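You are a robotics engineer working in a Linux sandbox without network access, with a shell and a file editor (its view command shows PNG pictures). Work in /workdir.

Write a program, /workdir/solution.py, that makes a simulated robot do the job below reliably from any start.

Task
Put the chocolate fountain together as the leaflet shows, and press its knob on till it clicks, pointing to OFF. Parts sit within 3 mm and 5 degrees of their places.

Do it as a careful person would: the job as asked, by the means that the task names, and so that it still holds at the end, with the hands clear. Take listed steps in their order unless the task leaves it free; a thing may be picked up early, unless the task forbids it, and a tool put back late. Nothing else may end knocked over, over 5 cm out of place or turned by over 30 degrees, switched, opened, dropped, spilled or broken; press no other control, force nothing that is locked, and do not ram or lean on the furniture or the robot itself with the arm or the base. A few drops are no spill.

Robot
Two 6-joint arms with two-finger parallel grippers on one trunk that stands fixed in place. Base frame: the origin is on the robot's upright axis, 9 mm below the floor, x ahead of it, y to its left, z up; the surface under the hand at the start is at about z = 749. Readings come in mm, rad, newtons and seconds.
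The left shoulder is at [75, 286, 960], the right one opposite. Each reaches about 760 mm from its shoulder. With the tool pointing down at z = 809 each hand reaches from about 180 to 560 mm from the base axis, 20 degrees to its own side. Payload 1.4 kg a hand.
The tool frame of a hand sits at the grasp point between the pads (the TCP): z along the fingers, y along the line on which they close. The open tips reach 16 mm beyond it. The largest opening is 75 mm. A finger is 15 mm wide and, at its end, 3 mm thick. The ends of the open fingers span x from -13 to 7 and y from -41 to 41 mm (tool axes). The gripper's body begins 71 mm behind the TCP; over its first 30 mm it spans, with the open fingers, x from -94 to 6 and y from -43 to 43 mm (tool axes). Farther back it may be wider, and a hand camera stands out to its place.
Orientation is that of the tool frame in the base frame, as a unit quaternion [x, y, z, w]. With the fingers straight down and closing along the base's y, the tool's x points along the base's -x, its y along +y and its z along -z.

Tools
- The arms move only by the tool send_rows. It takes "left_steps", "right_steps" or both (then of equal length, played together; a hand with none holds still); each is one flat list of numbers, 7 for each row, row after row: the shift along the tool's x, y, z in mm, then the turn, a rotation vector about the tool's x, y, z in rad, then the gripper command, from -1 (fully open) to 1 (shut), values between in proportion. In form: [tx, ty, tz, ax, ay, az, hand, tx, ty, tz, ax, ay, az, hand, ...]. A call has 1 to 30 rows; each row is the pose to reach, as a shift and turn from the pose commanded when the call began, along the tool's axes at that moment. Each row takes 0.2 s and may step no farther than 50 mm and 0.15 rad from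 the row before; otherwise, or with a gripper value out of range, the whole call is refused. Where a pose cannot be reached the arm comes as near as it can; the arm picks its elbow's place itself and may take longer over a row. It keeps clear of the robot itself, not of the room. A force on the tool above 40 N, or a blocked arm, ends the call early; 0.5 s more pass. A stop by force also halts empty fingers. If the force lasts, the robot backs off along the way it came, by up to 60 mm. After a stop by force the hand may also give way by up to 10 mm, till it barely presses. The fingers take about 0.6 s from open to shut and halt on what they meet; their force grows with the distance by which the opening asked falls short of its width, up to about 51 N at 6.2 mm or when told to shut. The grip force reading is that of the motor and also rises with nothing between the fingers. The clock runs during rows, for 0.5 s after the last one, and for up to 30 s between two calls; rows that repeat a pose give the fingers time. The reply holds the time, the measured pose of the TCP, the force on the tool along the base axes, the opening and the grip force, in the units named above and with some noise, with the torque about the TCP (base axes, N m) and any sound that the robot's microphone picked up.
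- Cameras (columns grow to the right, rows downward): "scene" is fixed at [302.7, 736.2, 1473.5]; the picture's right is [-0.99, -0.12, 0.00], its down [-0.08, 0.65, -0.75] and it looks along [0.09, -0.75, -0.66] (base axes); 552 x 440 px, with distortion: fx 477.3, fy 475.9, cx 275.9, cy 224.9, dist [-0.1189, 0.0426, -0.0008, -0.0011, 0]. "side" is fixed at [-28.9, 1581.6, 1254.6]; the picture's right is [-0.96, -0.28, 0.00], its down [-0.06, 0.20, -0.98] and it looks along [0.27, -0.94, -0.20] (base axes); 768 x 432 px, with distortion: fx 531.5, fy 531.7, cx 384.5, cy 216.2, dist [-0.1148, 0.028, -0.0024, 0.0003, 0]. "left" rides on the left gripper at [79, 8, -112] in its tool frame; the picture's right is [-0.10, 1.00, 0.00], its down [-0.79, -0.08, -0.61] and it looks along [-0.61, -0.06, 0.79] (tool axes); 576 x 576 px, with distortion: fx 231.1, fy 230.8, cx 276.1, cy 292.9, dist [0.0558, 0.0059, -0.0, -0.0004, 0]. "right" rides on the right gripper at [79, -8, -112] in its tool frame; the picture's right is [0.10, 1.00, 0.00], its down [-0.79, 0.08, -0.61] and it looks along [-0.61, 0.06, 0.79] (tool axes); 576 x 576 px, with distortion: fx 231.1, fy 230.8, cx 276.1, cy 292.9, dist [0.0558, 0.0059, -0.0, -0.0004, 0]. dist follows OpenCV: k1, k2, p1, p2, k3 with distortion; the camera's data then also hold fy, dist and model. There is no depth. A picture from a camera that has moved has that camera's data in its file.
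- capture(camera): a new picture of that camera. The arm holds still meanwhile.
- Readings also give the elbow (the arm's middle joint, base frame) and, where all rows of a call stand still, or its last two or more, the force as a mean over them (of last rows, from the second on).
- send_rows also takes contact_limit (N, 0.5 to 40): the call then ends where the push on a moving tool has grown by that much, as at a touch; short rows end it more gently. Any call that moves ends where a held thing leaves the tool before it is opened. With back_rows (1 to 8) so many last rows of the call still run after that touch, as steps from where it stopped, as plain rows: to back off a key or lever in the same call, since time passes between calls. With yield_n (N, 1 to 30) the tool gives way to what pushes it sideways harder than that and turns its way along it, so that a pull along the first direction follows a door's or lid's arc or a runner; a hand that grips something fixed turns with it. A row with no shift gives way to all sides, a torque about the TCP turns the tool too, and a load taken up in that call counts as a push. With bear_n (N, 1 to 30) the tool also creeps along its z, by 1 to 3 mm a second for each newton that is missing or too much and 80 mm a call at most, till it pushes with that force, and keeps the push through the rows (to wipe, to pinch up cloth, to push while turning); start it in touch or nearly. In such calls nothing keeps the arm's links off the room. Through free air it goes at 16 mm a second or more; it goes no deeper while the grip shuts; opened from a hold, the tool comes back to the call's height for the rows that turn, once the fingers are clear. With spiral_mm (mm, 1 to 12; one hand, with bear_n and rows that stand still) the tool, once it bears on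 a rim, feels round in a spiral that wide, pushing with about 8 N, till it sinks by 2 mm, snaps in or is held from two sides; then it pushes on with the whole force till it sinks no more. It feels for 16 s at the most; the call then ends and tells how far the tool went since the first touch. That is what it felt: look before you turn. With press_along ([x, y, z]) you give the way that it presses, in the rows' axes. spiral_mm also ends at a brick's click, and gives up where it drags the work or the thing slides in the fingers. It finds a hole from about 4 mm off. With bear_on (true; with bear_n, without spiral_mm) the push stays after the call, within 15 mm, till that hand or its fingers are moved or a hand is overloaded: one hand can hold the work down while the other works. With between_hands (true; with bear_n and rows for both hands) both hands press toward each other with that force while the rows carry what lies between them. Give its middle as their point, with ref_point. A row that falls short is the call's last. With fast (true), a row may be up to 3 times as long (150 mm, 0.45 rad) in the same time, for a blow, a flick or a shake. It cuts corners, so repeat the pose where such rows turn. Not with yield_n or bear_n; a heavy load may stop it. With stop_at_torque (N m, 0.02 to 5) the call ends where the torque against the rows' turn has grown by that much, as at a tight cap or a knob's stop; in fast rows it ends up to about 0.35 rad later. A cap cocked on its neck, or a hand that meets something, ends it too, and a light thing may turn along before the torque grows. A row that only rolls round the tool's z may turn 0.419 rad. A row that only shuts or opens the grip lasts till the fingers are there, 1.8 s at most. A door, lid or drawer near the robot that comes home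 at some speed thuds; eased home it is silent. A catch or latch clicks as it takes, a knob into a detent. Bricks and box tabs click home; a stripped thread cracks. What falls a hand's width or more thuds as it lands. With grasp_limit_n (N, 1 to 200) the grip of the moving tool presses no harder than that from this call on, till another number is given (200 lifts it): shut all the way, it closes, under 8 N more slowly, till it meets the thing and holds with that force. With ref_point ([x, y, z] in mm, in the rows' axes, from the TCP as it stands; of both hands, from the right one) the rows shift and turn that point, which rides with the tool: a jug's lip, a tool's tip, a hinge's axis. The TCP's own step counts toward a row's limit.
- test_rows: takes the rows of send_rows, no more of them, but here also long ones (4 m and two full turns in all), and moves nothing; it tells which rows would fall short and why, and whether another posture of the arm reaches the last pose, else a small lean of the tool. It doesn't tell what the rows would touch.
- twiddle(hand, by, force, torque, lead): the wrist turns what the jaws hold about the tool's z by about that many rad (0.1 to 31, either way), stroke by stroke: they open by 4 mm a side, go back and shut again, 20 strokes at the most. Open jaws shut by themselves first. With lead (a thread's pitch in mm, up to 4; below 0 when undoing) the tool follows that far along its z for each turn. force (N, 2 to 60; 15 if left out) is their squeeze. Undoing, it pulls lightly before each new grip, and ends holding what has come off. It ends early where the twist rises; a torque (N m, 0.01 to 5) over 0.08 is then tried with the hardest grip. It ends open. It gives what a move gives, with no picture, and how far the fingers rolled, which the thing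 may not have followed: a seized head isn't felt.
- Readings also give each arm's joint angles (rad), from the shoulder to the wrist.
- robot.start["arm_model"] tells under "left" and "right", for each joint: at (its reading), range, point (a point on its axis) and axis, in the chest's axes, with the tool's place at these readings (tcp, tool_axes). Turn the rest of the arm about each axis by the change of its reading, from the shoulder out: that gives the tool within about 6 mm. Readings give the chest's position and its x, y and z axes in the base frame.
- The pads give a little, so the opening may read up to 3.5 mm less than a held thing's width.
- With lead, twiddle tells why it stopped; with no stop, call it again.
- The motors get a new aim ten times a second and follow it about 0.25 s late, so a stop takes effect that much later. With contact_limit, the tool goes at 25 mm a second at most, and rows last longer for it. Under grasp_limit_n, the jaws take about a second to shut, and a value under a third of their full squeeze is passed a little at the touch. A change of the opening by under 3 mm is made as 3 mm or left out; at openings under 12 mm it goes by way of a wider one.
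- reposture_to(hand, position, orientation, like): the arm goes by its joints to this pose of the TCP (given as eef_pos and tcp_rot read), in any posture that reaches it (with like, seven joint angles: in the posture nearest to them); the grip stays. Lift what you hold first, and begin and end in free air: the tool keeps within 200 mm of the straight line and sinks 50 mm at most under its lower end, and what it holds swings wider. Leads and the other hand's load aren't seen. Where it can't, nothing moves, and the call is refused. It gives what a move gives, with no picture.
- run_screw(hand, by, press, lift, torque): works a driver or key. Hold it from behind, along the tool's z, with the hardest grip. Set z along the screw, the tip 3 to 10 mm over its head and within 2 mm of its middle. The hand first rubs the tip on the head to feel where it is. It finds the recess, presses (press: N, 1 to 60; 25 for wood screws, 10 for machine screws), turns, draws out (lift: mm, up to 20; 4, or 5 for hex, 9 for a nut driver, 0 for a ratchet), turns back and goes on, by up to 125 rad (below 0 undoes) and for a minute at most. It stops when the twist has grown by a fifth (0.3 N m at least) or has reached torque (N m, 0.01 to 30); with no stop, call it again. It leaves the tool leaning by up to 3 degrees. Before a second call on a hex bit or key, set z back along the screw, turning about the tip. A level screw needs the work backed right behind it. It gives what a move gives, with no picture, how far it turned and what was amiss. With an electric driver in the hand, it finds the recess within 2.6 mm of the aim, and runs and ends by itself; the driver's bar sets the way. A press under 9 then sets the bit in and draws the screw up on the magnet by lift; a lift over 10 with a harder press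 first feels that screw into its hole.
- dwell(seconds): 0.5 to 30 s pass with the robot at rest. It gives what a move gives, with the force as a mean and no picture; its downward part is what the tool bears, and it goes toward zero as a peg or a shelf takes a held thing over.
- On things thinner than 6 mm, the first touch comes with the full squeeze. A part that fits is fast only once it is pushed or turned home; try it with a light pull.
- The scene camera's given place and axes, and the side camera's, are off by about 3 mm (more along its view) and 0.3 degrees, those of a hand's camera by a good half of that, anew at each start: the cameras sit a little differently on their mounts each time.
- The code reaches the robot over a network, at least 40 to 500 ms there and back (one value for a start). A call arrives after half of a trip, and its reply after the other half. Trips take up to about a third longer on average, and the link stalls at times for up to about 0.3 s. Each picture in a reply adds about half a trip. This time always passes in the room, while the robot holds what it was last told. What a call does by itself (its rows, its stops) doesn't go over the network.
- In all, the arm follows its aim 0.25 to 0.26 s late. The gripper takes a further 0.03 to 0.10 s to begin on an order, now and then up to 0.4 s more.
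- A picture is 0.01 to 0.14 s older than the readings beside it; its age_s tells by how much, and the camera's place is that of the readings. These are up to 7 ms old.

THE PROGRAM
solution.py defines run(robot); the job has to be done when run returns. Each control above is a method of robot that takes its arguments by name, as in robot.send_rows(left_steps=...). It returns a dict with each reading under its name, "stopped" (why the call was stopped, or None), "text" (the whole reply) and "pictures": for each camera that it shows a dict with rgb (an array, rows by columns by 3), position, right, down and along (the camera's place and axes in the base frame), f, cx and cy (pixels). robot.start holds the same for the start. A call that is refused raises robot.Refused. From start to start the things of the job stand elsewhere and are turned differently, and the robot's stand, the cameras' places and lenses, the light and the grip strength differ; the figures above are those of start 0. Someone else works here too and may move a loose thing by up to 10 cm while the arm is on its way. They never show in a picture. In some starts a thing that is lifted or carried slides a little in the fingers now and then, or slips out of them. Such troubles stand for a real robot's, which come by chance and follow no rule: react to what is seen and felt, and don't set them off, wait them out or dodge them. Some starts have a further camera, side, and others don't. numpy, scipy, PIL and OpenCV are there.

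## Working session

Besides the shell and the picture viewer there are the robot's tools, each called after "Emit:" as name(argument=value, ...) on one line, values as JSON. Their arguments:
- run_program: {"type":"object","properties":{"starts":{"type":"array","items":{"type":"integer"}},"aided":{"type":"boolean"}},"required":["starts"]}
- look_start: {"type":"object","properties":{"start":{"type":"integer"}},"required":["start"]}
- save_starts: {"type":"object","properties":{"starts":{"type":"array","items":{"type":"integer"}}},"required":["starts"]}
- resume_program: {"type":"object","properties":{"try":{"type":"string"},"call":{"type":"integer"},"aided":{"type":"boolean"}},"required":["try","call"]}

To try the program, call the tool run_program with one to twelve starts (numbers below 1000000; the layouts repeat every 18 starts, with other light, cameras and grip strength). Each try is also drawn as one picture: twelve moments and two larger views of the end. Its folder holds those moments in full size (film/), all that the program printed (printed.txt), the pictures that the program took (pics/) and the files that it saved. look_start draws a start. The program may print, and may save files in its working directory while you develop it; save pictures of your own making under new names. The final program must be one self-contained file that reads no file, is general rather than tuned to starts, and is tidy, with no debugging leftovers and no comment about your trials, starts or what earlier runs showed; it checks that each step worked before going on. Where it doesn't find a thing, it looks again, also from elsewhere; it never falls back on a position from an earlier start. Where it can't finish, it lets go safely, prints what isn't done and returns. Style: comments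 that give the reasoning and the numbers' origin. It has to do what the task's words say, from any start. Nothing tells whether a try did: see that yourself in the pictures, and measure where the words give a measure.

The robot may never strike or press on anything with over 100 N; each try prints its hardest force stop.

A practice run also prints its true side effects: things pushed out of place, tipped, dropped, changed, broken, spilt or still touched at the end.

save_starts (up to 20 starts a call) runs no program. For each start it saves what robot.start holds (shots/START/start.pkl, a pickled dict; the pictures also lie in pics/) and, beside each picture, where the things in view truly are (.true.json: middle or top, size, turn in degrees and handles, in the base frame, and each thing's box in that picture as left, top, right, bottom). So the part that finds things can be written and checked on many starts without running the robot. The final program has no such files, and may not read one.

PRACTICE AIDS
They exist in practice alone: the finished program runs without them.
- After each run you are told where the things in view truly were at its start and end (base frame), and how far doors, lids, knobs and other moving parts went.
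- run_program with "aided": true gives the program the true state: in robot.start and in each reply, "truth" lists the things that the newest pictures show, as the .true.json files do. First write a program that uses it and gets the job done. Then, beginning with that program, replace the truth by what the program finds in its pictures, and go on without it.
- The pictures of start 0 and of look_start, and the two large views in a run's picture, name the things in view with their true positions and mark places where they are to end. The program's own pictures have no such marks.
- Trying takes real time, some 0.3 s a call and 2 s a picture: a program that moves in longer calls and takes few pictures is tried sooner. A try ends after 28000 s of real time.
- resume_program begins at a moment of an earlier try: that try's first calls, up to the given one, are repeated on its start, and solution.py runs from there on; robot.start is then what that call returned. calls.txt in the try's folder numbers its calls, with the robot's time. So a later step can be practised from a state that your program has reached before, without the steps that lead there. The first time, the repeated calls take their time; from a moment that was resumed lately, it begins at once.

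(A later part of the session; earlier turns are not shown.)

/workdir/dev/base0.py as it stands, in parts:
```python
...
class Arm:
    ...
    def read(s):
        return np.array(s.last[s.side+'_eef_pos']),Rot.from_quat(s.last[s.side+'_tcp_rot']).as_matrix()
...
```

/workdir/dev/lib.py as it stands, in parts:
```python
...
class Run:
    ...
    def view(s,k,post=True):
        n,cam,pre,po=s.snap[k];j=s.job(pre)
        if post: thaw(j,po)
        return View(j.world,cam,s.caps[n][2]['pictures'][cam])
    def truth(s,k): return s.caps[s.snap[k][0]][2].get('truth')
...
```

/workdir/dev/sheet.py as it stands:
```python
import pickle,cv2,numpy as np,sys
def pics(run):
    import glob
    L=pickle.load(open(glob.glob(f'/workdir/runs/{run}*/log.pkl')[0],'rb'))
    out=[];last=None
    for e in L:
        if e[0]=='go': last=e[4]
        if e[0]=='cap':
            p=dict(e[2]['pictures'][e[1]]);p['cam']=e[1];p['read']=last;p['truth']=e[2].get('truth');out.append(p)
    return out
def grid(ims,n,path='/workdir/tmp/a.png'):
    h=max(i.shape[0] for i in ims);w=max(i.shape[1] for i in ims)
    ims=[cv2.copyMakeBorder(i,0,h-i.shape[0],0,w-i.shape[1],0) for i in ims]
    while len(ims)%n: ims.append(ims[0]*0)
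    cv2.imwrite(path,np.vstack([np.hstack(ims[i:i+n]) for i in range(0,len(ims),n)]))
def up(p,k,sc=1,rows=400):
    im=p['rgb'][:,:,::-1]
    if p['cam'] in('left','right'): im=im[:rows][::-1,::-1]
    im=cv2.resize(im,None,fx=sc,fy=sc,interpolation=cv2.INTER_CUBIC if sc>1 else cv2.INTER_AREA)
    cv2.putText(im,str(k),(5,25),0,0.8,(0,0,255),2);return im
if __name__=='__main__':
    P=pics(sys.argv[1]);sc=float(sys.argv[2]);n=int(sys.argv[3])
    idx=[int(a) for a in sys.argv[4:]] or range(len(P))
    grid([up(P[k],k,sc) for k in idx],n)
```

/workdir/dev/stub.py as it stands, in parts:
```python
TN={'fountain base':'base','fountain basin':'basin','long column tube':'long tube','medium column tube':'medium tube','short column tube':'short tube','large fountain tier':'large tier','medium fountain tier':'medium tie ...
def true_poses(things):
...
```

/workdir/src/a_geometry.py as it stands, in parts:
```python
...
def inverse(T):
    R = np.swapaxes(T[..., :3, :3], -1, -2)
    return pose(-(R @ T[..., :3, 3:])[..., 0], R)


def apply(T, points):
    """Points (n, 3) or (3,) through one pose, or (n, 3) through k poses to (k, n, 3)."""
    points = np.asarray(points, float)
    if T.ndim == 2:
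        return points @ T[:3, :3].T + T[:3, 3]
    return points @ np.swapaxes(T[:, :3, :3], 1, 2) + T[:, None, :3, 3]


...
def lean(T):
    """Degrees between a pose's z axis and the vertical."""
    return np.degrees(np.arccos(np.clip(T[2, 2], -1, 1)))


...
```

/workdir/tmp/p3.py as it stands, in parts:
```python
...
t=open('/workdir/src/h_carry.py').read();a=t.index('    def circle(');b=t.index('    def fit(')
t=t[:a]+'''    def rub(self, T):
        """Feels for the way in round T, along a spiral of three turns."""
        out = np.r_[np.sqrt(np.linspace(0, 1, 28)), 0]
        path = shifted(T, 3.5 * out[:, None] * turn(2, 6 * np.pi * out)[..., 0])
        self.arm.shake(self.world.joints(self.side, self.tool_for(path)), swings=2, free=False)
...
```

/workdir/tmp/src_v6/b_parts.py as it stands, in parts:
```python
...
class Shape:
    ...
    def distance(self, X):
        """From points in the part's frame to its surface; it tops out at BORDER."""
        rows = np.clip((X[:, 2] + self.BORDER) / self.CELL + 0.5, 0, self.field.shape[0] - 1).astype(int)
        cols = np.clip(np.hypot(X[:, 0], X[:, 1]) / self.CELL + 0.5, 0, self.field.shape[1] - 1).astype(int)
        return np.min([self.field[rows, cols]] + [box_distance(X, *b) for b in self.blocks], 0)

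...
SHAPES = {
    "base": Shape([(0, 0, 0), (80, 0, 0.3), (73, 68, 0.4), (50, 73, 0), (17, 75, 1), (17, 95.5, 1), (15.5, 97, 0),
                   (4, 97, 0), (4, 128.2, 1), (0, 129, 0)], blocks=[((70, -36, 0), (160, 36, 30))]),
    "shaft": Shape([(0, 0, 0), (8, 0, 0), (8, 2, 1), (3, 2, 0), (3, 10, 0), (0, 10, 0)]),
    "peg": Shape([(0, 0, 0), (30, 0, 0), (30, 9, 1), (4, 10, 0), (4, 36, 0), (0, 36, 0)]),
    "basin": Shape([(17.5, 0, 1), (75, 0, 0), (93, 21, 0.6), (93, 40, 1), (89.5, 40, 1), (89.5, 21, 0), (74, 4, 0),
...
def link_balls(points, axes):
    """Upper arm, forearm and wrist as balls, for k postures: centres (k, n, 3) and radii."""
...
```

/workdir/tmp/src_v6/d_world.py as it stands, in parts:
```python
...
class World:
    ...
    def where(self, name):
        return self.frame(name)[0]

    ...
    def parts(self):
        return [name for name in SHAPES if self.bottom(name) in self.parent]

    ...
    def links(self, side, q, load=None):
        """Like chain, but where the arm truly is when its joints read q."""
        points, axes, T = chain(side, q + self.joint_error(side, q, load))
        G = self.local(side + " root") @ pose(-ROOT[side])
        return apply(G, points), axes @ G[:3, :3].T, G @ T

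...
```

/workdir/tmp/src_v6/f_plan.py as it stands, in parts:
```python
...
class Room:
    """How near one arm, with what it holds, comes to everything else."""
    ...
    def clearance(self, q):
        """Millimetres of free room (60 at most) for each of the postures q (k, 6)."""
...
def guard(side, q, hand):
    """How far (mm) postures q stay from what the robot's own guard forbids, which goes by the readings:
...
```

```bash
cd /workdir && cp -r src tmp/src_v7; ls runs/037_start205; dev/sum '037_*' 200; df -h /workdir | tail -1
```

```text
calls.txt
film
film.png
log.pkl
pics
printed.txt
snap.pkl
solution.py
state.pkl
== 037_start199 END 406 1095.9 cpu 155.877
@kn [call 391 ['heard: snap'] None ]; 
== 037_start200 END 402 1139.7 cpu 161.653
@ba ** MOVED at call 33 basin [293. 198. 767.] -> [299. 202. 767.] tilt 1;@kn [call 385 ['heard: snap'] None ]; 
== 037_start202 END 425 1273.4 cpu 169.774
@ba ** MOVED at call 32 basin [298. 133. 760.] -> [303. 134. 761.] tilt 0;@shtu 273 855s FIND_AGAIN knob;@cr [call 319 ['stopped in row 6 (right hand): held thing left tool; commanded pose is now measured one'] stopped in row 6 (right hand): held thing left tool; commanded pose is now measured one ]; !! right arm was stopped: stopped in row 6 (right hand): held thing left tool; commanded pose is now measured one; 323 999s FIND_AGAIN crown;@kn [call 410 ['heard: snap'] None ]; 
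== 037_start205 END 515 1450.1 cpu 191.036
@ba ** MOVED at call 101 basin [131. 279. 766.] -> [134. 282. 767.] tilt 0; !! basin has shifted too far in fingers; ** MOVED at call 135 basin [224. 284. 766.] -> [230. 286. 767.] tilt 1; !! base missing; 151 462s FIND_AGAIN base;@kn [call 500 ['heard: snap'] None ]; 
== 037_start207 END 429 1212.0 cpu 163.627
 ** MOVED at call 35 base [539. 88. 806.] -> [527. 81. 806.] tilt 0; 41 137s FIND_AGAIN base;@ba ** MOVED at call 54 basin [306. 259. 762.] -> [311. 260. 762.] tilt 0;@kn [call 413 ['heard: snap'] None ]; 
== 037_start208 END 417 1317.9 cpu 168.197
@ba ** MOVED at call 50 basin [328. 257. 757.] -> [333. 259. 758.] tilt 1;@kn [call 402 ['heard: snap'] None ]; 
== 037_start210 END 429 1287.4 cpu 166.831
@ba ** MOVED at call 30 basin [351. 62. 756.] -> [343. -11. 756.] tilt 0; !! basin missing; 34 124s FIND_AGAIN basin;@kn [call 413 ['heard: snap'] None ]; 
== 037_start211 END 453 1313.3 cpu 167.749
 ** MOVED at call 36 base [ 527. -215. 797.] -> [ 511. -210. 797.] tilt 1; 42 136s FIND_AGAIN base;@ba ** MOVED at call 57 basin [400. 88. 752.] -> [396. 89. 753.] tilt 1;@kn [call 438 ['heard: snap'] None ]; 
== 037_start214 END 571 1643.9 cpu 177.492
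 ** MOVED at call 35 base [486. -25. 809.] -> [474. -23. 809.] tilt 0; 41 131s FIND_AGAIN base;@ba ** MOVED at call 54 basin [336. 170. 764.] -> [341. 173. 765.] tilt 1;@kn !! knob does not go on; [call 555 ['heard: snap'] None ]; 
== 037_start215 END 438 1208.1 cpu 170.626
@ba !! basin missing; 35 125s FIND_AGAIN basin; ** MOVED at call 45 basin [354. 319. 751.] -> [361. 313. 752.] tilt 1;@shtu ** MOVED at call 261 short tube [492. -47. 761.] -> [418. -36. 761.] tilt 0; !! short tube missing; 268 792s FIND_AGAIN short tube; 276 814s FIND_AGAIN knob;@smti [call 318 ['heard: thud', 'stopped in row 6 (left hand): held thing left tool; commanded pose is now measured one'] stopped in row 6 (left hand): held thing left tool; commanded pose is now measured ; !! left arm was stopped: stopped in row 6 (left hand): held thing left tool; commanded pose is now measured one; 322 928s FIND_AGAIN small tier;@kn [call 423 ['heard: snap'] None ]; 
/dev/vda        252G   18G   64G  22% /
```

View /workdir/runs/037_start205/film.png

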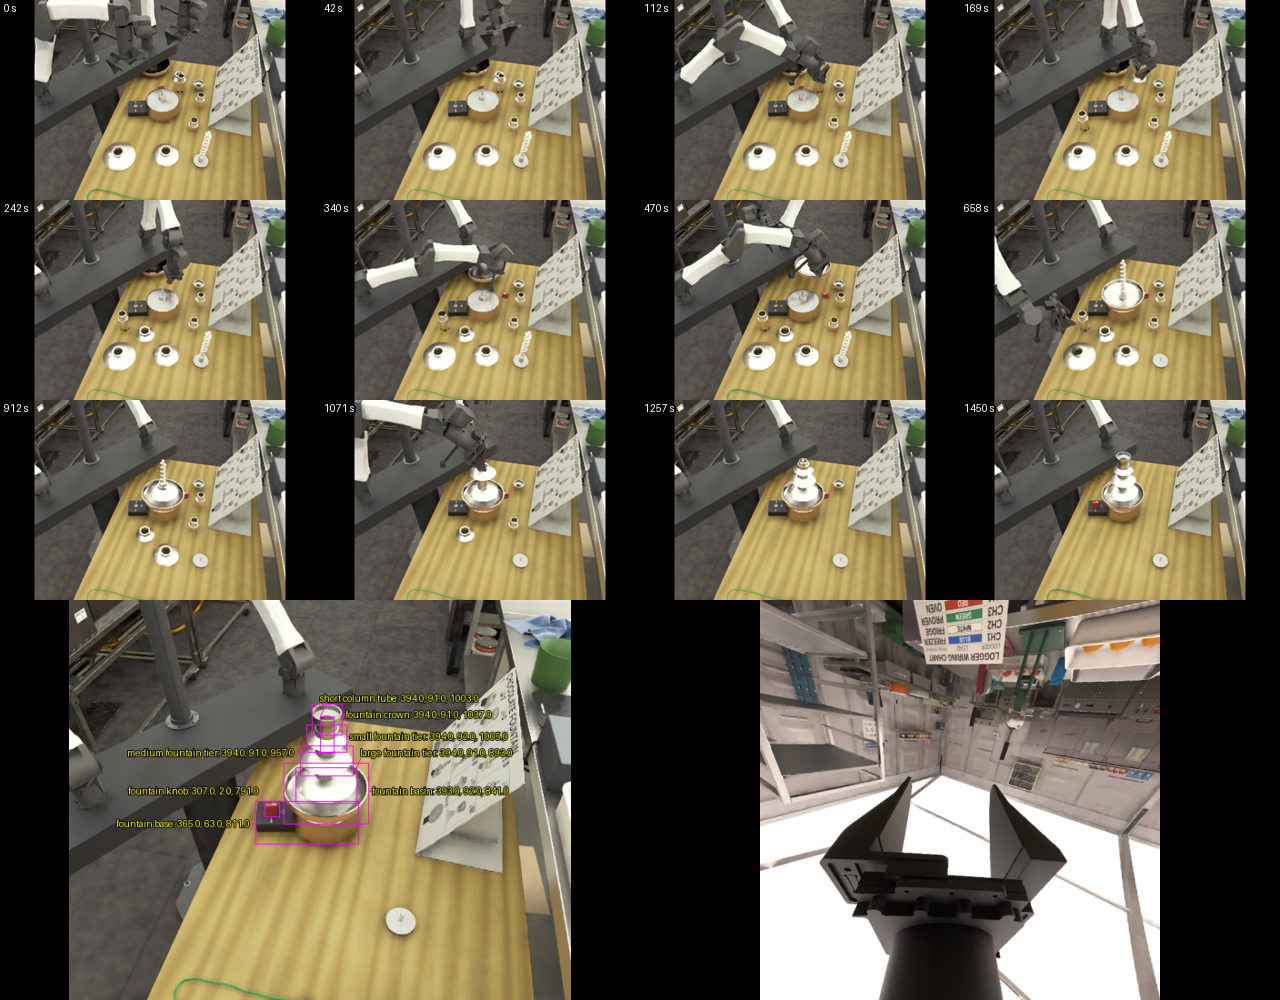

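```bash
cd /workdir && dev/lg 037_start214 372 571 170 | grep -v RUB | cut -c1-150 | awk 'NR<75 || /look|PRESS|TAKE|FIT|SET|Trouble|snap/' | head -150
```

```text
 373 gap 42 -> 42.4
 375 1037s look#119 right knob:60/73
 376 1042s TAKE knob right p-25 y120 w32 c9 cpu 161
 377 gap 42 -> 42.4
 380 1050s look#120 right peg:91/43 knob:80/73
 382 1052s look#121 right peg:100/24 knob:81/77
 383 1059s ease right [1.2 1.4 1.4] trim [1 -3 -1 -0 -2 -1] F [-1.9 -0.4 1.3]
 384 1063s ease right [-0.1 1.4 0.8] trim [0 -3 -3 3 -4 -0] F [-5.3 -1.1 -0.1]
 385 1067s ease right [0.3 0.9 0.5] trim [0 -3 -5 5 -6 -0] F [-2 -0.6 0.3]
 386 gap 0 -> 30.5
 388 1071s look#122 right peg:94/47 knob:72/83
 388 1071s FIT knob right p-25 y120 w32 c9 cpu 162
 393 1087s look#123 right base:85/28 basin:83/64 lati:96/20 knob:88/82
 394 1087s look#124 left base:43/107 peg:65/23 basin:73/158 lati:52/70 meti:52/31 knob:55/37
 396 1098s ease right [-0.3 -3 -3 ] rel [-0.7 2.9 13 ] lean 2.0 yaw -0.2 trim [-3 5 -3 4 0 -1] F [-9.7 -2.6 -1 ]
 397 1098s look#125 right base:52/29 basin:75/50 knob:80/83
 398 1098s look#126 left base:36/102 basin:76/157 lati:51/69 meti:54/31 knob:50/39
 399 1104s ease right [2.3 1.1 5.1] rel [-1.8 -1.8 21.1] lean 3.1 yaw -0.0 trim [-3 5 -10 8 -1 -1] F [-6 -1.3 0.7]
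 400 1108s ease right [-0 -1.4 -3.2] rel [-0.5 1.3 12.8] lean 2.3 yaw -0.2 trim [0 6 -5 3 -0 -0] F [6.6 1.7 0.9]
 401 1112s ease right [3.1 0.2 6.3] rel [-2.8 -1.3 22.3] lean 3.3 yaw 0.4 trim [0 5 -12 6 0 -1] F [-11.9 -1.9 0 ]
 402 1117s ease right [3 0.9 4.4] rel [-2.5 -1.8 20.4] lean 3.1 yaw 0.3 trim [0 7 -19 9 0 -1] F [4.7 1.1 0.6]
 403 1120s ease right [-2.7 -0.4 -4.9] rel [2.4 1.4 8.1] lean 1.9 yaw 0.3 trim [0 7 -19 9 0 -1] F [11.1 3 -0.4]
 404 1120s look#127 right base:48/25 basin:77/46 knob:68/87
 405 1120s look#128 left base:33/99 basin:76/157 lati:50/69 meti:61/31 knob:59/38 | knob[1 -7 -2]
 406 1126s ease right [-1.9 -1.5 -2.8] rel [1.3 2.1 10.2] lean 1.9 yaw -0.1 trim [-2 7 -12 8 -2 -1] F [8.7 2.7 0.4]
 407 1131s ease right [1 -0.7 0.8] rel [-1.1 0.3 13.8] lean 2.6 yaw 0.2 trim [0 7 -14 9 -0 -1] F [3.3 0.5 1.1]
 408 1135s ease right [-2.5 -1.9 -7.4] rel [1.6 2.7 5.6] lean 1.8 yaw 0.4 trim [0 8 -7 5 0 -1] F [-0.2 0.7 -0.8]
 409 1140s ease right [1.8 0.2 5.3] rel [-1.6 -0.8 18.3] lean 3.0 yaw 0.6 trim [0 7 -14 10 1 -1] F [-0.8 -0.8 -0.4]
 409 1140s PRESS knob right p-25 y120 w32 c9 cpu 165
 410 1143s ease right [0.2 -0.1 1.6] rel [-0.2 0 8.6] lean 2.9 yaw 0.7 trim [0 7 -14 10 1 -1] F [-7.2 -1.3 -0.7]
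 411 1146s ease right [0 -1.6 -1.5] rel [-0.6 1.5 5.5] lean 2.5 yaw 0.6 trim [0 7 -14 10 1 -1] F [3.6 0.9 3.1]
 414 1162s ease right [0.6 -5.9 -6.4] rel [-2.1 4.1 0.6] lean 2.0 yaw 0.5 trim [0 7 -14 10 1 -1] F [2.8 1.4 1.1]
 417 1179s ease right [0.8 -9 -6.2] rel [-1.7 3.7 0.8] lean 1.9 yaw -0.9 trim [0 7 -14 10 1 -1] F [-5.5 -2.1 1.2]
 420 1195s ease right [-1.7 -7.8 -2 ] rel [2.4 0.4 5 ] lean 1.2 yaw -0.5 trim [0 7 -14 10 1 -1] F [-13.4 -4.8 3.5]
 423 1212s ease right [-0.8 -11.2 -6.3] rel [-1.5 3 0.7] lean 1.2 yaw -0.8 trim [0 7 -14 10 1 -1] F [7.7 0.3 5 ]
 424 1213s ease right [0.1 -1.4 -1.3] rel [-2.1 4.3 -0.6] lean 2.4 yaw -1.3 trim [0 7 -14 10 1 -1] F [6.6 1.7 6.2]
 425 1215s ease right [0.4 -2.4 -1 ] rel [-2.8 5.1 -0.3] lean 2.8 yaw -0.2 trim [0 7 -14 10 1 -1] F [-8.2 -2.3 6.7]
 426 1216s ease right [-0.3 -1.1 -1.7] rel [-1.6 4.1 -1 ] lean 2.6 yaw -0.8 trim [0 7 -14 10 1 -1] F [-1.7 -0.6 8.3]
 427 1218s ease right [-0 -1.7 -1.8] rel [-2.1 4.6 -1.1] lean 2.4 yaw -0.3 trim [0 7 -14 10 1 -1] F [-9.1 -2 11.1]
 429 1226s ease right [0.7 -2.7 -0.7] rel [-1.6 2.3 12.3] lean 2.4 yaw -0.3 trim [0 7 -14 10 1 -1] F [-1.9 -0.7 -0.9]
 430 1226s look#129 right base:47/26 basin:85/46 knob:65/86
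 431 1226s look#130 left base:35/101 basin:79/157 lati:50/69 meti:61/31 knob:43/45
 432 1231s ease right [1.7 1.1 4 ] rel [-1.2 -1.7 16.2] lean 3.1 yaw 0.0 trim [0 7 -14 10 1 -1] F [-8 -2.4 0.2]
 433 1236s ease right [-0.4 0.8 0.3] rel [0.6 -0.6 12.6] lean 2.5 yaw -0.3 trim [0 7 -14 10 1 -1] F [-11.4 -2.6 -0.4]
 434 1240s ease right [-0.7 -0.6 -2 ] rel [0.4 0.8 10.2] lean 2.3 yaw -0.4 trim [0 7 -14 10 1 -1] F [2.5 1 -0.4]
 435 1244s ease right [0.9 0.3 1.8] rel [-0.7 -0.6 14 ] lean 2.7 yaw -0.1 trim [0 7 -14 10 1 -1] F [7.3 1.9 1.4]
 435 1244s PRESS knob right p-25 y120 w32 c9 cpu 167
 436 1247s ease right [0.1 0.2 1.1] rel [0 -0.2 8.1] lean 2.7 yaw -0.1 trim [0 7 -14 10 1 -1] F [-6.3 -1.7 0.7]
 437 1249s ease right [0.9 -2.1 -3.9] rel [-1.6 1.6 3.1] lean 2.7 yaw -0.3 trim [0 7 -14 10 1 -1] F [1.2 0.8 1.6]
 438 1251s ease right [0.1 0.4 -1.2] rel [-1.6 1.2 1.9] lean 3.3 yaw -0.5 trim [0 7 -14 10 1 -1] F [9.7 2.3 5.6]
 439 1252s ease right [-0 0.4 -1.1] rel [-1.5 1.3 2 ] lean 3.3 yaw -0.5 trim [0 7 -14 10 1 -1] F [-2.2 0.1 7.5]
 440 1253s ease right [-0.5 1.2 -1.6] rel [-0.8 0.7 1.5] lean 3.4 yaw -0.3 trim [0 7 -14 10 1 -1] F [-2.7 -1 9.2]
 441 1255s ease right [-1.1 1.5 -1.6] rel [-0.1 0.6 1.5] lean 3.3 yaw -0.5 trim [0 7 -14 10 1 -1] F [-0.1 -0.1 12.3]
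 442 1256s ease right [-1.2 1.2 -1.5] rel [-0.1 0.9 1.6] lean 3.4 yaw -0.6 trim [0 7 -14 10 1 -1] F [-8.2 -1 12.6]
 443 1258s ease right [-0.9 1.8 -1.1] rel [-0.1 0.3 2 ] lean 3.2 yaw -0.6 trim [0 7 -14 10 1 -1] F [6.8 2.1 15.3]
 444 1259s ease right [-1.7 2.7 -0.8] rel [0.9 -0.3 2.3] lean 3.4 yaw -0.5 trim [0 7 -14 10 1 -1] F [5.5 1.2 17.5]
 445 1260s ease right [-2.1 2.5 -0.8] rel [1.3 0.1 2.3] lean 3.4 yaw -0.7 trim [0 7 -14 10 1 -1] F [-7.4 -1.7 18.9]
 446 1262s ease right [-3.8 3.1 -2 ] rel [3 0.1 1.1] lean 2.9 yaw -0.7 trim [0 7 -14 10 1 -1] F [4.7 1.3 21.1]
 447 1264s ease right [-3.6 2.7 -2.1] rel [2.7 0.4 1 ] lean 2.8 yaw -0.8 trim [0 7 -14 10 1 -1] F [5 1.3 23.3]
 448 1265s ease right [-4 3.2 -1.6] rel [3.2 0 1.5] lean 2.8 yaw -0.6 trim [0 7 -14 10 1 -1] F [4.7 0.3 24.5]
 449 1267s ease right [-3.9 3.1 -1.6] rel [3.2 0.1 1.5] lean 2.7 yaw -0.6 trim [0 7 -14 10 1 -1] F [-0.9 0.9 26.4]
 450 1269s ease right [-6.1 2.9 -6.5] rel [5.1 1.1 -3.4] lean 2.5 yaw -0.6 trim [0 7 -14 10 1 -1] F [0.2 1.7 27.9]
 452 1276s ease right [-2.1 -1.2 -4.1] rel [1.6 1.9 8.9] lean 2.1 yaw 0.3 trim [0 7 -14 10 1 -1] F [-0.9 0.2 -1.2]
 453 1276s look#131 right base:49/24 basin:81/46 knob:57/87
 454 1276s look#132 left base:37/99 basin:76/158 lati:50/69 meti:57/31 knob:56/43
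 455 1282s ease right [0 -0.4 -0.5] rel [-0.2 0.4 8.4] lean 2.5 yaw -0.1 trim [0 7 -14 10 1 -1] F [-4 -0.6 0 ]
 455 1282s PRESS knob right p-25 y120 w32 c9 cpu 168
 456 1284s ease right [4.3 0.7 7.1] rel [-3.8 -2.2 14.1] lean 3.5 yaw 0.3 trim [0 7 -14 10 1 -1] F [-1.1 -0.3 1.8]
 457 1287s ease right [2.5 -0 1.1] rel [-2.3 -0.8 8.1] lean 3.2 yaw 0.3 trim [0 7 -14 10 1 -1] F [12.6 2.7 4 ]
 460 1303s ease right [5.2 -5.8 1.7] rel [-5.1 4.2 8.7] lean 3.0 yaw -0.9 trim [0 7 -14 10 1 -1] F [9.7 -0.6 5 ]
 463 1319s ease right [5.7 -6.6 1.5] rel [-1.8 1.5 8.5] lean 2.9 yaw -1.0 trim [0 7 -14 10 1 -1] F [-5.5 -2.8 2.4]
 466 1335s ease right [5.5 -7 1 ] rel [-0.2 0.8 8 ] lean 2.9 yaw -1.0 trim [0 7 -14 10 1 -1] F [-9.5 -3.4 4.2]
 469 1352s ease right [8.8 -8.6 1.5] rel [-3.7 0.4 8.5] lean 3.4 yaw -1.3 trim [0 7 -14 10 1 -1] F [9.9 -0.7 5.6]
 470 1353s ease right [0.4 -1.4 -0.1] rel [-4.6 1.6 8.4] lean 3.7 yaw -1.6 trim [0 7 -14 10 1 -1] F [-7.4 -2.4 4.3]
 476 1365s look#133 right base:74/28 basin:81/45 knob:65/87
 477 1365s look#134 left base:35/104 basin:77/157 lati:50/69 meti:64/31 knob:49/36 | knob[-0 -3 0]
 481 1384s PRESS knob right p-25 y120 w32 c9 cpu 170
 !! Trouble the knob does not go on
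 503 1470s SET_DOWN knob right p-25 y120 w32 c9 cpu 170
 506 1480s look#135 right peg:96/25 knob:69/84 | knob[-2 -0 2]
 512 1493s look#136 right peg:95/44 knob:86/71
 514 1500s TAKE knob right p-25 y120 w32 c12 cpu 172
 518 1507s look#137 right peg:93/47 knob:79/73
 520 1510s look#138 right peg:100/24 knob:83/77
 526 1528s look#139 right peg:93/47 knob:78/82
 526 1528s FIT knob right p-25 y120 w32 c12 cpu 173
 531 1543s look#140 right base:77/31 basin:79/64 knob:82/82
 532 1543s look#141 left base:43/107 peg:61/23 basin:72/155 lati:52/71 meti:61/31 knob:47/37
 535 1552s look#142 right base:78/29 basin:79/51 knob:83/82
 536 1552s look#143 left base:40/105 basin:73/155 lati:48/71 meti:61/31 knob:40/43
 542 1574s look#144 right base:74/26 basin:77/50 knob:73/83
 543 1574s look#145 left base:33/99 basin:74/155 lati:48/71 meti:67/31 knob:50/43
 547 1593s PRESS knob right p-25 y120 w32 c12 cpu 176
 [call 555 send_rows ['heard: snap'] None ]
 560 1614s look#146 right base:85/38 basin:87/61 knob:71/78
 561 1614s look#147 left base:37/101 peg:64/22 basin:71/155 lati:53/71 meti:64/31 knob:48/53
 567 1631s look#148 left basin:86/144 lati:66/85 meti:67/86 smti:73/75 crown:50/101
 570 1639s look#149 right base:56/51 basin:85/152 lati:67/88 meti:71/78 smti:82/56 crown:51/59 knob:71/39
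```

```bash
cd /workdir && dev/lg 037_start214 481 560 170 | grep -v RUB | cut -c1-130 | awk '$1<503 || $1>530'; cat > tmp/b2.py <<'EOF'
exec(open('/workdir/dev/lib.py').read())
R=Run('037_start214')
for k in list(range(123,135))+list(range(140,148)):
    v=R.view(k);w=v.world;T={TN.get(t['name']):t for t in R.truth(k)}
    W=true_poses(R.truth(k))
    if 'knob' in W and 'shaft' in W:
        print(k,v.camera,'true rel',(W['knob']-W['shaft'])[:3,3],'belief',(w.where('knob')-w.where('shaft'))[:3,3],'tilt',T['knob']['tilt'],round(lean(w.where('knob')),1),'q',np.round(w.arms['right'].q,2).tolist(), 'base',T['base']['centre'],T['base']['yaw'])
EOF
python3 tmp/b2.py
```

```text
 481 1384s ease right [-0.1 -1 -0.2] rel [-0.2 1 11.9] lean 2.9 yaw 0.8 trim [0 7 -14 10 1 -1] F [-7.6 -2.1 -1.1]
 481 1384s PRESS knob right p-25 y120 w32 c9 cpu 170
 482 1386s ease right [2.4 0.2 5.9] rel [-2.1 -1.1 12.9] lean 3.3 yaw 0.1 trim [0 7 -14 10 1 -1] F [-7.1 -2.3 -0.3]
 483 1389s ease right [0.7 -2.7 -1.9] rel [-1.6 2.3 5.1] lean 2.2 yaw 0.4 trim [0 7 -14 10 1 -1] F [-14.3 -2.2 2.1]
 486 1404s ease right [1.4 -4.8 -1.8] rel [-1.7 2.2 5.2] lean 2.4 yaw -0.8 trim [0 7 -14 10 1 -1] F [1.4 -2 2.2]
 489 1420s ease right [2.1 -5.9 -1.8] rel [-1.4 1.3 5.2] lean 2.2 yaw -0.7 trim [0 7 -14 10 1 -1] F [12.6 1.6 3.8]
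 492 1437s ease right [2.1 -7.5 -1.8] rel [-0.8 1.7 5.2] lean 2.2 yaw -1.0 trim [0 7 -14 10 1 -1] F [-13.4 -4.3 2.6]
 495 1453s ease right [2.8 -8.7 -2 ] rel [-1.2 1.2 5 ] lean 2.2 yaw -1.1 trim [0 7 -14 10 1 -1] F [-1.2 -2 4.3]
 496 1455s ease right [-0.2 -1.5 -0.5] rel [-1.5 2.7 4.6] lean 3.2 yaw -1.5 trim [0 7 -14 10 1 -1] F [-13 -3 5.1]
 497 1456s ease right [0.1 -1.7 -0.3] rel [-1.9 2.8 4.7] lean 3.1 yaw -1.3 trim [0 7 -14 10 1 -1] F [-4.9 -1.2 7.8]
 498 1457s ease right [0.3 -2.1 -1 ] rel [-2.2 3.1 4 ] lean 3.0 yaw -1.2 trim [0 7 -14 10 1 -1] F [-6.7 -2.5 9.1]
 499 1459s ease right [0.4 -2.3 -0.9] rel [-2.5 3.3 4.1] lean 3.1 yaw -0.6 trim [0 7 -14 10 1 -1] F [-6 -2.1 12.5]
 !! Trouble the knob does not go on
 500 1461s GIVE_UP knob right p-25 y120 w32 c9 cpu 170
 501 1464s ease right [1.5 -1.7 2.4] rel [-2 1.1 25.4] lean 2.7 yaw -0.3 trim [0 7 -14 10 1 -1] F [5.3 0.4 -0.9]
 531 1543s look#140 right base:77/31 basin:79/64 knob:82/82
 532 1543s look#141 left base:43/107 peg:61/23 basin:72/155 lati:52/71 meti:61/31 knob:47/37
 534 1552s ease right [1.3 -1.6 0.7] rel [-1.8 1.1 16.7] lean 2.4 yaw -0.3 trim [-3 3 -6 4 -2 -0] F [2.9 -0.4 0.5]
 535 1552s look#142 right base:78/29 basin:79/51 knob:83/82
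 536 1552s look#143 left base:40/105 basin:73/155 lati:48/71 meti:61/31 knob:40/43
 537 1558s ease right [0.7 -2.2 2 ] rel [-1.4 1.8 18 ] lean 2.8 yaw 1.1 trim [0 -1 -6 7 3 -0] F [7.4 1.6 -0.1]
 538 1562s ease right [-1.3 -1.7 -4.7] rel [0.7 2.1 11.3] lean 2.0 yaw -0.3 trim [-3 2 1 2 -2 -0] F [-5.8 -1.5 -0.6]
 539 1567s ease right [2.6 -1.7 2 ] rel [-3 0.7 18 ] lean 2.9 yaw 0.6 trim [0 3 -6 5 1 -0] F [3.8 -0.1 -0.1]
 540 1571s ease right [0.2 -1.6 0.4] rel [-0.7 1.4 16.4] lean 2.7 yaw 1.0 trim [0 2 -5 5 2 -1] F [6.8 1.7 0.1]
 541 1574s ease right [-2.8 -0.9 -3.8] rel [2.3 1.9 9.2] lean 2.1 yaw -0.1 trim [0 2 -5 5 2 -1] F [9.3 1.4 0.5]
 542 1574s look#144 right base:74/26 basin:77/50 knob:73/83
 543 1574s look#145 left base:33/99 basin:74/155 lati:48/71 meti:67/31 knob:50/43
 544 1580s ease right [-0.3 -1.6 -0.6] rel [-0.3 1.6 12.4] lean 2.6 yaw 0.7 trim [0 -0 1 3 1 0] F [8.7 1.4 0.6]
 545 1584s ease right [0.3 -1.4 0.7] rel [-0.7 1.2 13.7] lean 2.3 yaw -0.2 trim [-3 2 -4 8 -2 -0] F [8.3 2.4 -1.1]
 546 1588s ease right [-0.3 -1.5 -3.1] rel [-0.3 1.5 9.9] lean 2.3 yaw 0.5 trim [0 4 -1 6 -0 0] F [8.7 2 -0.2]
 547 1593s ease right [1.4 -0.6 0.1] rel [-1.5 0.1 13.1] lean 3.0 yaw 0.7 trim [0 3 0 2 0 1] F [-9.7 -2.1 -0.2]
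 547 1593s PRESS knob right p-25 y120 w32 c12 cpu 176
 548 1595s ease right [3.6 -1.5 6.9] rel [-3.8 0.1 13.9] lean 3.4 yaw 0.8 trim [0 3 0 2 0 1] F [1.7 0.6 0.3]
 549 1598s ease right [0.6 -1.4 -4.2] rel [-1 1.1 2.8] lean 2.5 yaw -0.1 trim [0 3 0 2 0 1] F [-8.2 -0.7 1 ]
 550 1600s ease right [0.7 -0.5 -0.7] rel [-1.9 1.3 2.1] lean 2.7 yaw -0.2 trim [0 3 0 2 0 1] F [9.7 2.9 5.5]
 551 1601s ease right [-0.1 -0.1 -0.8] rel [-0.9 1.2 2 ] lean 2.5 yaw -0.3 trim [0 3 0 2 0 1] F [-11.3 -1.7 6 ]
 552 1602s ease right [0.2 -0.1 -0.5] rel [-1.3 1.1 2.3] lean 2.7 yaw -0.3 trim [0 3 0 2 0 1] F [3.8 1.7 8.2]
 553 1604s ease right [0 0 -0.8] rel [-1.1 1 2 ] lean 2.4 yaw -0.1 trim [0 3 0 2 0 1] F [-5.4 -1.6 11.7]
 554 1605s ease right [0.2 0.2 -0.5] rel [-1.1 0.8 2.3] lean 2.8 yaw -0.1 trim [0 3 0 2 0 1] F [1.8 1.2 12.9]
 [call 555 send_rows ['heard: snap'] None ]
 555 1607s ease right [-0 1 -0.8] rel [-0.7 0.2 2 ] lean 2.7 yaw -0.1 trim [0 3 0 2 0 1] F [7.5 1.6 15.4]
 558 gap 42 -> 41.6
 560 1614s look#146 right base:85/38 basin:87/61 knob:71/78
123 right true rel [ -1.4 -26.9  55. ] belief [ -1.6 -27.4  53.3] tilt 1 0.5 q [0.21, 1.31, 0.39, 1.43, -0.44, 1.54] base [474.0, -23.0, 809.0] 69.0
124 left true rel [ -1.4 -26.9  55. ] belief [ -1.8 -27.1  56.2] tilt 1 0.7 q [0.21, 1.31, 0.39, 1.43, -0.44, 1.54] base [474.0, -23.0, 809.0] 69.0
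125 right true rel [ 1.6 -3.9 14. ] belief [ 1.8 -5.1 15.5] tilt 2 2.2 q [0.26, 1.24, 0.7, 1.13, -0.43, 1.6] base [474.0, -23.0, 809.0] 69.0
126 left true rel [ 1.6 -3.9 14. ] belief [ 1.7 -4.4 14. ] tilt 2 3.9 q [0.26, 1.24, 0.7, 1.13, -0.43, 1.6] base [474.0, -23.0, 809.0] 69.0
127 right true rel [-3.4  1.1 10. ] belief [-3.6 -0.1  9.5] tilt 1 1.5 q [0.28, 1.26, 0.66, 1.16, -0.39, 1.6] base [474.0, -23.0, 809.0] 69.0
128 left true rel [-3.4  1.1 10. ] belief [-2.  -6.2  7.5] tilt 1 2.8 q [0.28, 1.26, 0.66, 1.16, -0.39, 1.6] base [474.0, -23.0, 809.0] 69.0
129 right true rel [-0.4  3.1 15. ] belief [ 0.1  2.1 15.9] tilt 6 2.4 q [0.29, 1.27, 0.6, 1.19, -0.35, 1.6] base [474.0, -23.0, 809.0] 69.0
130 left true rel [-0.4  3.1 15. ] belief [ 0.1  2.3 16.9] tilt 6 2.4 q [0.29, 1.27, 0.6, 1.19, -0.35, 1.6] base [474.0, -23.0, 809.0] 69.0
131 right true rel [-3.4  1.1 10. ] belief [-2.8  0.1 10.8] tilt 4 2.2 q [0.27, 1.28, 0.63, 1.17, -0.4, 1.55] base [474.0, -23.0, 809.0] 69.0
132 left true rel [-3.4  1.1 10. ] belief [-2.8  0.2 11.4] tilt 4 2.1 q [0.27, 1.28, 0.63, 1.17, -0.4, 1.55] base [474.0, -23.0, 809.0] 69.0
133 right true rel [ 0.6 -3.9 13. ] belief [ 0.9 -3.6 13.9] tilt 4 2.4 q [0.27, 1.27, 0.62, 1.18, -0.39, 1.56] base [474.0, -22.0, 809.0] 69.0
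134 left true rel [ 1.6 -3.9 16. ] belief [ 1.7 -7.1 16.8] tilt 4 2.4 q [0.27, 1.27, 0.62, 1.18, -0.39, 1.56] base [474.0, -22.0, 809.0] 69.0
140 right true rel [ -6.4 -27.9  43. ] belief [ -6.8 -27.2  42. ] tilt 3 2.1 q [0.21, 1.33, 0.43, 1.43, -0.45, 1.55] base [474.0, -22.0, 809.0] 69.0
141 left true rel [ -6.4 -27.9  43. ] belief [ -6.8 -27.   44.4] tilt 3 2.3 q [0.21, 1.33, 0.43, 1.43, -0.45, 1.55] base [474.0, -22.0, 809.0] 69.0
142 right true rel [ 1.6 -4.9 17. ] belief [ 2. -5. 18.] tilt 1 2.2 q [0.25, 1.24, 0.69, 1.14, -0.44, 1.61] base [474.0, -22.0, 809.0] 69.0
143 left true rel [ 1.6 -4.9 17. ] belief [ 2.  -5.  17.9] tilt 1 2.2 q [0.25, 1.24, 0.69, 1.14, -0.44, 1.61] base [474.0, -22.0, 809.0] 69.0
144 right true rel [-3.4 -0.9 10. ] belief [-2.3 -1.2 11.2] tilt 1 2.0 q [0.26, 1.25, 0.72, 1.12, -0.47, 1.61] base [474.0, -22.0, 809.0] 69.0
145 left true rel [-3.4 -0.9 10. ] belief [-2.2 -1.2 10. ] tilt 1 2.1 q [0.26, 1.25, 0.72, 1.12, -0.47, 1.61] base [474.0, -22.0, 809.0] 69.0
146 right true rel [-0.4  1.1  3. ] belief [ 0.4 -0.2  2. ] tilt 0 0.4 q [0.21, 1.22, 0.61, 1.26, -0.44, 1.55] base [474.0, -23.0, 809.0] 69.0
147 left true rel [-0.4  1.1  3. ] belief [ 0.5 -0.3  2.8] tilt 0 0.3 q [0.21, 1.22, 0.61, 1.26, -0.44, 1.55] base [474.0, -23.0, 809.0] 69.0
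```

```bash
cd /workdir && dev/lg 037_start215 0 60 190; echo; dev/lg 037_start205 92 160 170
```

```text
 0 0s SURVEY cpu 0
 find basin:0.70@369,321 base:0.60@524,128
 3 9s look#0 left base:79/143 basin:97/147
 6 17s look#1 right base:70/166 basin:96/171
 8 21s look#2 right base:72/113 basin:90/62
 10 26s look#3 right base:58/33
 12 30s look#4 right base:80/140 basin:95/134
 14 33s look#5 right base:70/125 basin:84/23
 17 42s look#6 left base:79/170 basin:98/122
 19 45s look#7 left base:63/95
 21 49s look#8 left base:69/113 basin:98/161
 23 53s look#9 left base:72/31
 find basin:0.84@356,320 smti:0.71@553,300 meti:0.70@589,-147 lati:0.63@404,-210 base:0.94@509,122
 find knob:0.65@377,-54 shtu:0.63@495,-46 metu:0.62@318,68 crown:0.60@650,-8 peg:0.53@744,-18 lotu:0.51@643,203
 find basin:0.84@356,321 meti:0.73@589,-146 smti:0.70@552,300 lati:0.68@403,-210 base:0.93@509,123
 find knob:0.66@377,-54 metu:0.66@317,68 shtu:0.62@494,-46 crown:0.60@650,-7 peg:0.53@743,-18 lotu:0.50@643,203
 find basin:0.84@355,321 meti:0.74@589,-145 smti:0.70@552,300 lati:0.69@403,-209 base:0.93@509,123
 find metu:0.66@317,68 knob:0.65@377,-54 shtu:0.62@493,-46 crown:0.60@650,-7 peg:0.54@743,-17 lotu:0.51@643,204
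 23 53s TURN_BASE cpu 71
 24 87s ASSEMBLE basin cpu 77
 24 87s TAKE basin left p35 y-45 w3.5 c2 cpu 78
 25 gap 30 -> 29.6
 27 100s look#10 left base:56/126 basin:86/171 smti:90/37
 29 103s look#11 left base:46/92 basin:84/154 smti:70/34
 30 110s ease left [-0.4 -1.1 -0.8] trim [-2 2 -0 -1 0 -2] F [1.1 0.2 -1.3]
 31 gap 0 -> 10.0
 !! Trouble the basin is not where it was
 31 116s GIVE_UP basin left p35 y-45 w3.5 c2 cpu 79
 33 gap 30 -> 30.3
 35 125s FIND_AGAIN basin cpu 79
 37 128s look#12 left base:70/160 basin:85/190 auger:42/27 metu:89/38 meti:86/50 shtu:81/44 smti:81/64 crown:72/38
 38 132s TAKE basin left p35 y-45 w3.5 c2 cpu 81
 39 gap 30 -> 30.3
 41 139s look#13 left base:56/133 basin:85/174 smti:96/59
 43 142s look#14 left base:49/92 basin:78/157 smti:76/56
 44 148s ease left [-0.4 -0.7 -0.5] trim [-1 1 1 -2 -0 -1] F [-1.4 -0.4 -0.7]
 ** MOVED at call 45 basin [354 319 751] -> [361 313 752] tilt 1
 45 gap 0 -> 3.7
 47 152s look#15 left base:58/172 basin:75/147 auger:52/27 lotu:67/46 crown:58/23
 47 152s FIT basin left p35 y-45 w3.5 c2 cpu 83
 49 163s ease left [-0.3 0.5 -1.4] rel [-0.1 0.5 60.6] lean 0.2 trim [0 2 -1 1 -1 -1] F [-1.3 1.6 -3.7]
 52 168s look#16 left base:59/39 basin:73/148 lati:80/83 meti:86/77 shtu:77/80 knob:56/54
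 53 168s look#17 right base:59/113 basin:63/131 lotu:72/56 metu:87/53
 54 174s ease left [0.1 -0.3 0.8] rel [0.1 -0.4 45.3] lean 0.2 trim [0 2 -1 1 -1 -1] F [-1.9 0.4 -3 ]
 55 179s ease left [-0.2 -0.2 0.7] rel [-0.2 -0.2 27.7] lean 0.3 trim [0 2 -1 1 -1 -1] F [-1.3 1.6 -3.3]
 56 179s look#18 left base:60/61 basin:74/143 lati:73/86 meti:81/79 shtu:74/86 knob:58/53
 57 179s look#19 right base:54/99 basin:71/138 lotu:79/42 metu:87/53
 58 186s ease left [-0.9 0.3 0.6] rel [-0.8 0.5 7.6] lean 0.3 trim [0 2 -1 1 -1 -1] F [-2.5 1.8 -3.5]
 59 189s ease left [-0 0.2 2.9] rel [0 0.2 -0.1] lean 0.2 trim [0 2 -1 1 -1 -1] F [-1.7 1.6 -1.1]
 60 192s ease left [-0 -0.2 1.9] rel [-0 -0.2 -1.1] lean 0.4 trim [0 2 -1 1 -1 -1] F [-3.1 2.6 -0.8]

 92 gap 30 -> 30.1
 95 276s look#25 right basin:77/124 crown:72/29
 97 278s look#26 right basin:79/83
 98 285s ease right [2 -0.6 0.1] trim [-2 -0 1 -1 -1 -1] F [-2.8 -6.2 0.9]
 99 289s ease right [2 1 2.7] trim [0 -2 -2 0 1 1] F [-0.2 -2.6 0.1]
 100 294s ease right [-0.2 0.3 0.2] trim [0 -1 -3 0 1 2] F [1.3 2.8 0.4]
 ** MOVED at call 101 basin [131 279 766] -> [134 282 767] tilt 0
 101 gap 0 -> 4.1
 104 313s ease right [-58 0.6 6.7] trim [0 -1 -3 0 1 2] F [-12.1 -0.9 -2.5]
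 106 316s look#27 right basin:42/50 crown:82/83 | basin[-2 -3 6]
 108 327s ease right [-63.2 3.6 11.9] trim [0 -1 -2 0 0 2] F [-6.9 10.7 -1.2]
 110 330s look#28 right basin:63/49 crown:81/88 | basin[-3 -2 2]
 112 340s ease right [-57.3 11.4 12 ] trim [0 -1 -1 0 0 1] F [-9.8 4.5 -1.4]
 114 344s look#29 right basin:28/30 crown:84/101 | basin[-5 -0 9]
 115 344s look#30 right basin:29/30 crown:81/101 | basin[-5 -0 9]
 !! Trouble the basin has shifted too far in the fingers
 115 344s GIVE_UP basin right p45 y-15 w3.5 c3 cpu 100
 115 344s SET_DOWN basin right p45 y-15 w3.5 c3 cpu 100
 117 347s look#31 right basin:41/63 crown:81/106 | basin[-7 1 14]
 119 360s ease right [-43 6.9 15.6] trim [7 1 -8 -6 -4 -1] F [-3 10.9 -0.1]
 121 368s ease right [-41.4 8.5 15.3] trim [7 1 -8 -6 -4 -1] F [-11.3 -3.7 0.2]
 123 gap 30 -> 30.2
 125 373s look#32 right basin:76/112 crown:84/49
 127 382s TAKE basin right p35 y-8 w3.5 c1 cpu 103
 128 gap 30 -> 30.2
 130 391s look#33 right base:8/43 basin:87/156 metu:67/76 crown:79/57 knob:69/60
 132 394s look#34 right base:5/31 basin:86/147 metu:74/83 crown:65/57 knob:69/64
 133 400s ease right [0.6 -0.4 -1.7] trim [0 2 0 -1 -0 2] F [-1.1 -4.7 -0.4]
 134 404s ease right [-0.2 -0.4 -1.2] trim [0 3 0 -1 1 3] F [0.5 0.4 0.1]
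 ** MOVED at call 135 basin [224 284 766] -> [230 286 767] tilt 1
 135 gap 0 -> 3.6
 136 412s ease right [-1.3 3.4 8.3] trim [0 3 0 -1 1 3] F [-9.1 -14.2 -2.1]
 138 414s look#35 right basin:77/142 metu:68/101 crown:68/98 knob:66/73
 138 414s FIT basin right p35 y-8 w3.5 c1 cpu 104
 140 425s ease right [-1.8 -1.2 -6.1] rel [-2 0.5 55.9] lean 0.9 trim [0 7 1 1 1 -1] F [0 0 -4]
 142 430s look#36 right base:16/73 peg:98/25 basin:81/130 auger:58/49 meti:91/112 shtu:71/69 smti:73/28
 143 430s look#37 left base:28/109 basin:71/189 shtu:61/54
 144 435s ease right [-0.5 0.5 -0.6] rel [0.2 0.7 61.4] lean 0.3 trim [0 8 0 1 2 -1] F [1.5 0.9 -2.2]
 145 440s ease right [-0.5 0.2 2.2] rel [-0.1 0.5 46.7] lean 0.5 trim [0 8 0 1 2 -1] F [-1.5 -1.6 -2.4]
 146 444s ease right [-0.2 0.7 5.6] rel [0.5 0.6 32.6] lean 0.7 trim [0 8 0 1 2 -1] F [-2.8 -2.6 -3.3]
 147 444s look#38 right base:20/71 peg:79/26 basin:82/136 auger:57/49 meti:92/117 shtu:69/63 smti:82/41
 148 444s look#39 left base:16/102 basin:69/210 auger:36/20
 !! Trouble the base is not where it was
 148 444s GIVE_UP basin right p35 y-8 w3.5 c1 cpu 107
 149 451s ease right [-1.6 -1.6 -3.1] rel [-2.2 0.1 65.9] lean 0.5 trim [0 8 0 1 2 -1] F [-0.3 -1.7 -4.8]
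 151 462s FIND_AGAIN base cpu 108
 154 470s look#40 left base:53/114 basin:57/124 lotu:57/53 lati:64/38 meti:57/40 shtu:56/21 smti:80/53 | basin[-3 1 -0]
 155 470s look#41 scene peg:100/24 basin:75/92 auger:34/38 lotu:81/60 lati:87/97 metu:75/52 meti:89/89 shtu:85/57 smti:92/68 crown:72/55 knob:74/36 | basin[-3 1 -0]
 157 472s look#42 left basin:53/127 lotu:57/55 lati:74/38 meti:45/51 shtu:26/44 smti:77/57 | basin[-3 1 -0]
 find base:0.90@390,91
 159 477s look#43 left basin:55/140 auger:42/29 lotu:61/59 lati:82/36 meti:64/51 shtu:33/43 smti:85/56 | basin[-3 1 -0]
 find base:0.94@389,92
 160 485s FIT basin right p35 y-8 w3.5 c1 cpu 114
```

```bash
cd /workdir && cat > tmp/b3.py <<'EOF'
exec(open('/workdir/dev/lib.py').read())
R=Run('037_start205')
for k in range(26,33):
    v=R.view(k);w=v.world;q=w.arms['right'].q
    out={}
    for n in w.parts():
        if n=='basin': continue
        room=Room(w,'right',without=[m for m in w.parts() if m!=n]);room.table=-1000;room.fence=room.fence-[0,0,1000]
        out[n]=round(float(room.clearance(q[None])[0]))
    print(k,w.where('right')[:3,3],np.round(q,2).tolist(),guard('right',q[None],room.hand),out['base'],min(out.values()),w.where('basin')[:3,3])
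    p,a,T=w.links('right',q[None]);c,r=link_balls(p,a);X=np.vstack([apply(T[0],room.hand[:,:3]),c[0]]);rr=np.r_[room.hand[:,3],r]
    d=SHAPES['base'].distance(apply(inverse(w.where('base')),X))-rr;i=d.argmin();print('   base',d[i],apply(inverse(T[0]),X[i]),apply(inverse(w.where('base')),X[i]))
for e in R.log:
    if e[0]=='go' and 100<=e[3]<=124:
        b=[t for t in e[4].get('truth') or () if t['name']=='fountain base'];print(e[3],e[4]['right_eef_pos'],e[4]['right_wrist_force'],b and (b[0]['centre'],b[0]['yaw'],b[0]['tilt']))
EOF
python3 tmp/b3.py; ls runs/037_start205/film
```

```text
26 [221.  285.3 792.7] [1.21, 1.06, 1.08, 0.31, -0.45, -0.42] [22.] 25 25 [127.  278.5 742.5]
   base 38.2720947265625 [  89.5  -12.  -122.5] [  36.1 -118.9   74.3]
27 [290.1 302.2 804.1] [1.07, 1.38, 0.42, 0.68, -0.63, -0.63] [103.7] -6 -6 [204.6 272.4 759.8]
   base -5.60465145111084 [  89.5    0.  -122.5] [-27.5 -73.5  75.1]
28 [294.4 304.1 802.8] [1.06, 1.38, 0.45, 0.63, -0.66, -0.62] [108.5] -9 -9 [208.4 276.1 754.8]
   base -9.3031005859375 [  89.5  -12.  -122.5] [-42.5 -65.6  69.1]
29 [302.4 306.1 808.9] [1.04, 1.38, 0.45, 0.59, -0.71, -0.59] [119.9] -11 -11 [214.3 280.8 763.2]
   base -11.401550054550171 [  89.5    0.  -122.5] [-37.9 -66.4  65.8]
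30 [302.3 306.2 808.8] [1.04, 1.38, 0.45, 0.59, -0.71, -0.59] [119.9] -12 -12 [214.2 280.9 763.1]
   base -11.5 [  89.5   -0.  -122.5] [-38.  -66.5  65.7]
31 [306.2 306.4 819.8] [1.04, 1.4, 0.36, 0.66, -0.69, -0.59] [120.8] -4 -4 [218.7 281.6 775.5]
   base -3.7124013900756836 [  89.5   -0.  -122.5] [-38.5 -64.7  78.5]
32 [281.8 295.4 823.5] [1.04, 1.17, 0.86, 0.34, -0.8, -0.64] [95.4] -12 -12 [220.4 285.8 742.4]
   base -11.901550054550171 [  89.5   -0.  -122.5] [-28.1 -70.2  68.4]
100 [216.7, 299.2, 788.0] [1.3, 2.8, 0.4] ([363.0, 63.0, 811.0], -41.0, 0)
101 [219.4, 302.9, 793.6] [1.2, 2.3, 0.5] ([363.0, 63.0, 811.0], -41.0, 0)
102 [267.8, 304.1, 797.3] [-2.3, -3.6, -1.3] ([363.0, 63.0, 811.0], -41.0, 0)
103 [297.0, 303.9, 798.0] [-3.1, 2.9, -1.4] ([363.0, 63.0, 811.0], -41.0, 0)
104 [298.3, 302.2, 802.4] [-12.1, -0.9, -2.5] ([363.0, 63.0, 811.0], -41.0, 0)
105 [298.5, 299.2, 815.1] [-8.7, 4.9, -12.8] ([363.0, 63.0, 811.0], -42.0, 0)
107 [300.0, 302.6, 805.9] [-8.8, -1.0, -1.1] ([363.0, 63.0, 811.0], -42.0, 0)
108 [302.2, 302.5, 806.2] [-6.9, 10.7, -1.2] ([363.0, 63.0, 811.0], -42.0, 0)
109 [303.2, 300.9, 813.3] [-4.1, 14.9, -12.7] ([363.0, 63.0, 811.0], -42.0, 0)
111 [306.1, 305.7, 806.8] [-2.6, 8.9, -0.7] ([363.0, 63.0, 811.0], -42.0, 0)
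112 [310.3, 306.0, 808.1] [-9.8, 4.5, -1.4] ([363.0, 63.0, 811.0], -42.0, 0)
113 [311.5, 303.0, 820.2] [-2.9, 16.9, -12.6] ([364.0, 63.0, 811.0], -43.0, 0)
116 [314.4, 302.6, 829.4] [-6.8, 5.3, -4.2] ([365.0, 63.0, 811.0], -44.0, 0)
118 [314.7, 304.9, 819.3] [-6.7, 1.9, -0.6] ([365.0, 63.0, 811.0], -44.0, 0)
119 [316.4, 305.7, 816.3] [-3.0, 10.9, -0.1] ([365.0, 63.0, 811.0], -44.0, 0)
120 [317.3, 306.2, 809.7] [-7.5, 4.3, -0.6] ([365.0, 63.0, 811.0], -44.0, 0)
121 [317.6, 306.1, 809.4] [-11.3, -3.7, 0.2] ([365.0, 63.0, 811.0], -44.0, 0)
122 [312.1, 309.1, 800.0] [-2.1, 1.8, -2.6] ([365.0, 63.0, 811.0], -44.0, 0)
123 [312.0, 309.1, 800.1] [-2.8, 1.7, -1.4] ([365.0, 63.0, 811.0], -44.0, 0)
124 [290.8, 292.3, 832.5] [-8.5, 3.7, -4.7] ([365.0, 63.0, 811.0], -44.0, 0)
00_0s.png
01_42s.png
02_112s.png
03_169s.png
04_242s.png
05_340s.png
06_470s.png
07_658s.png
08_912s.png
09_1071s.png
10_1257s.png
11_1450s.png
```

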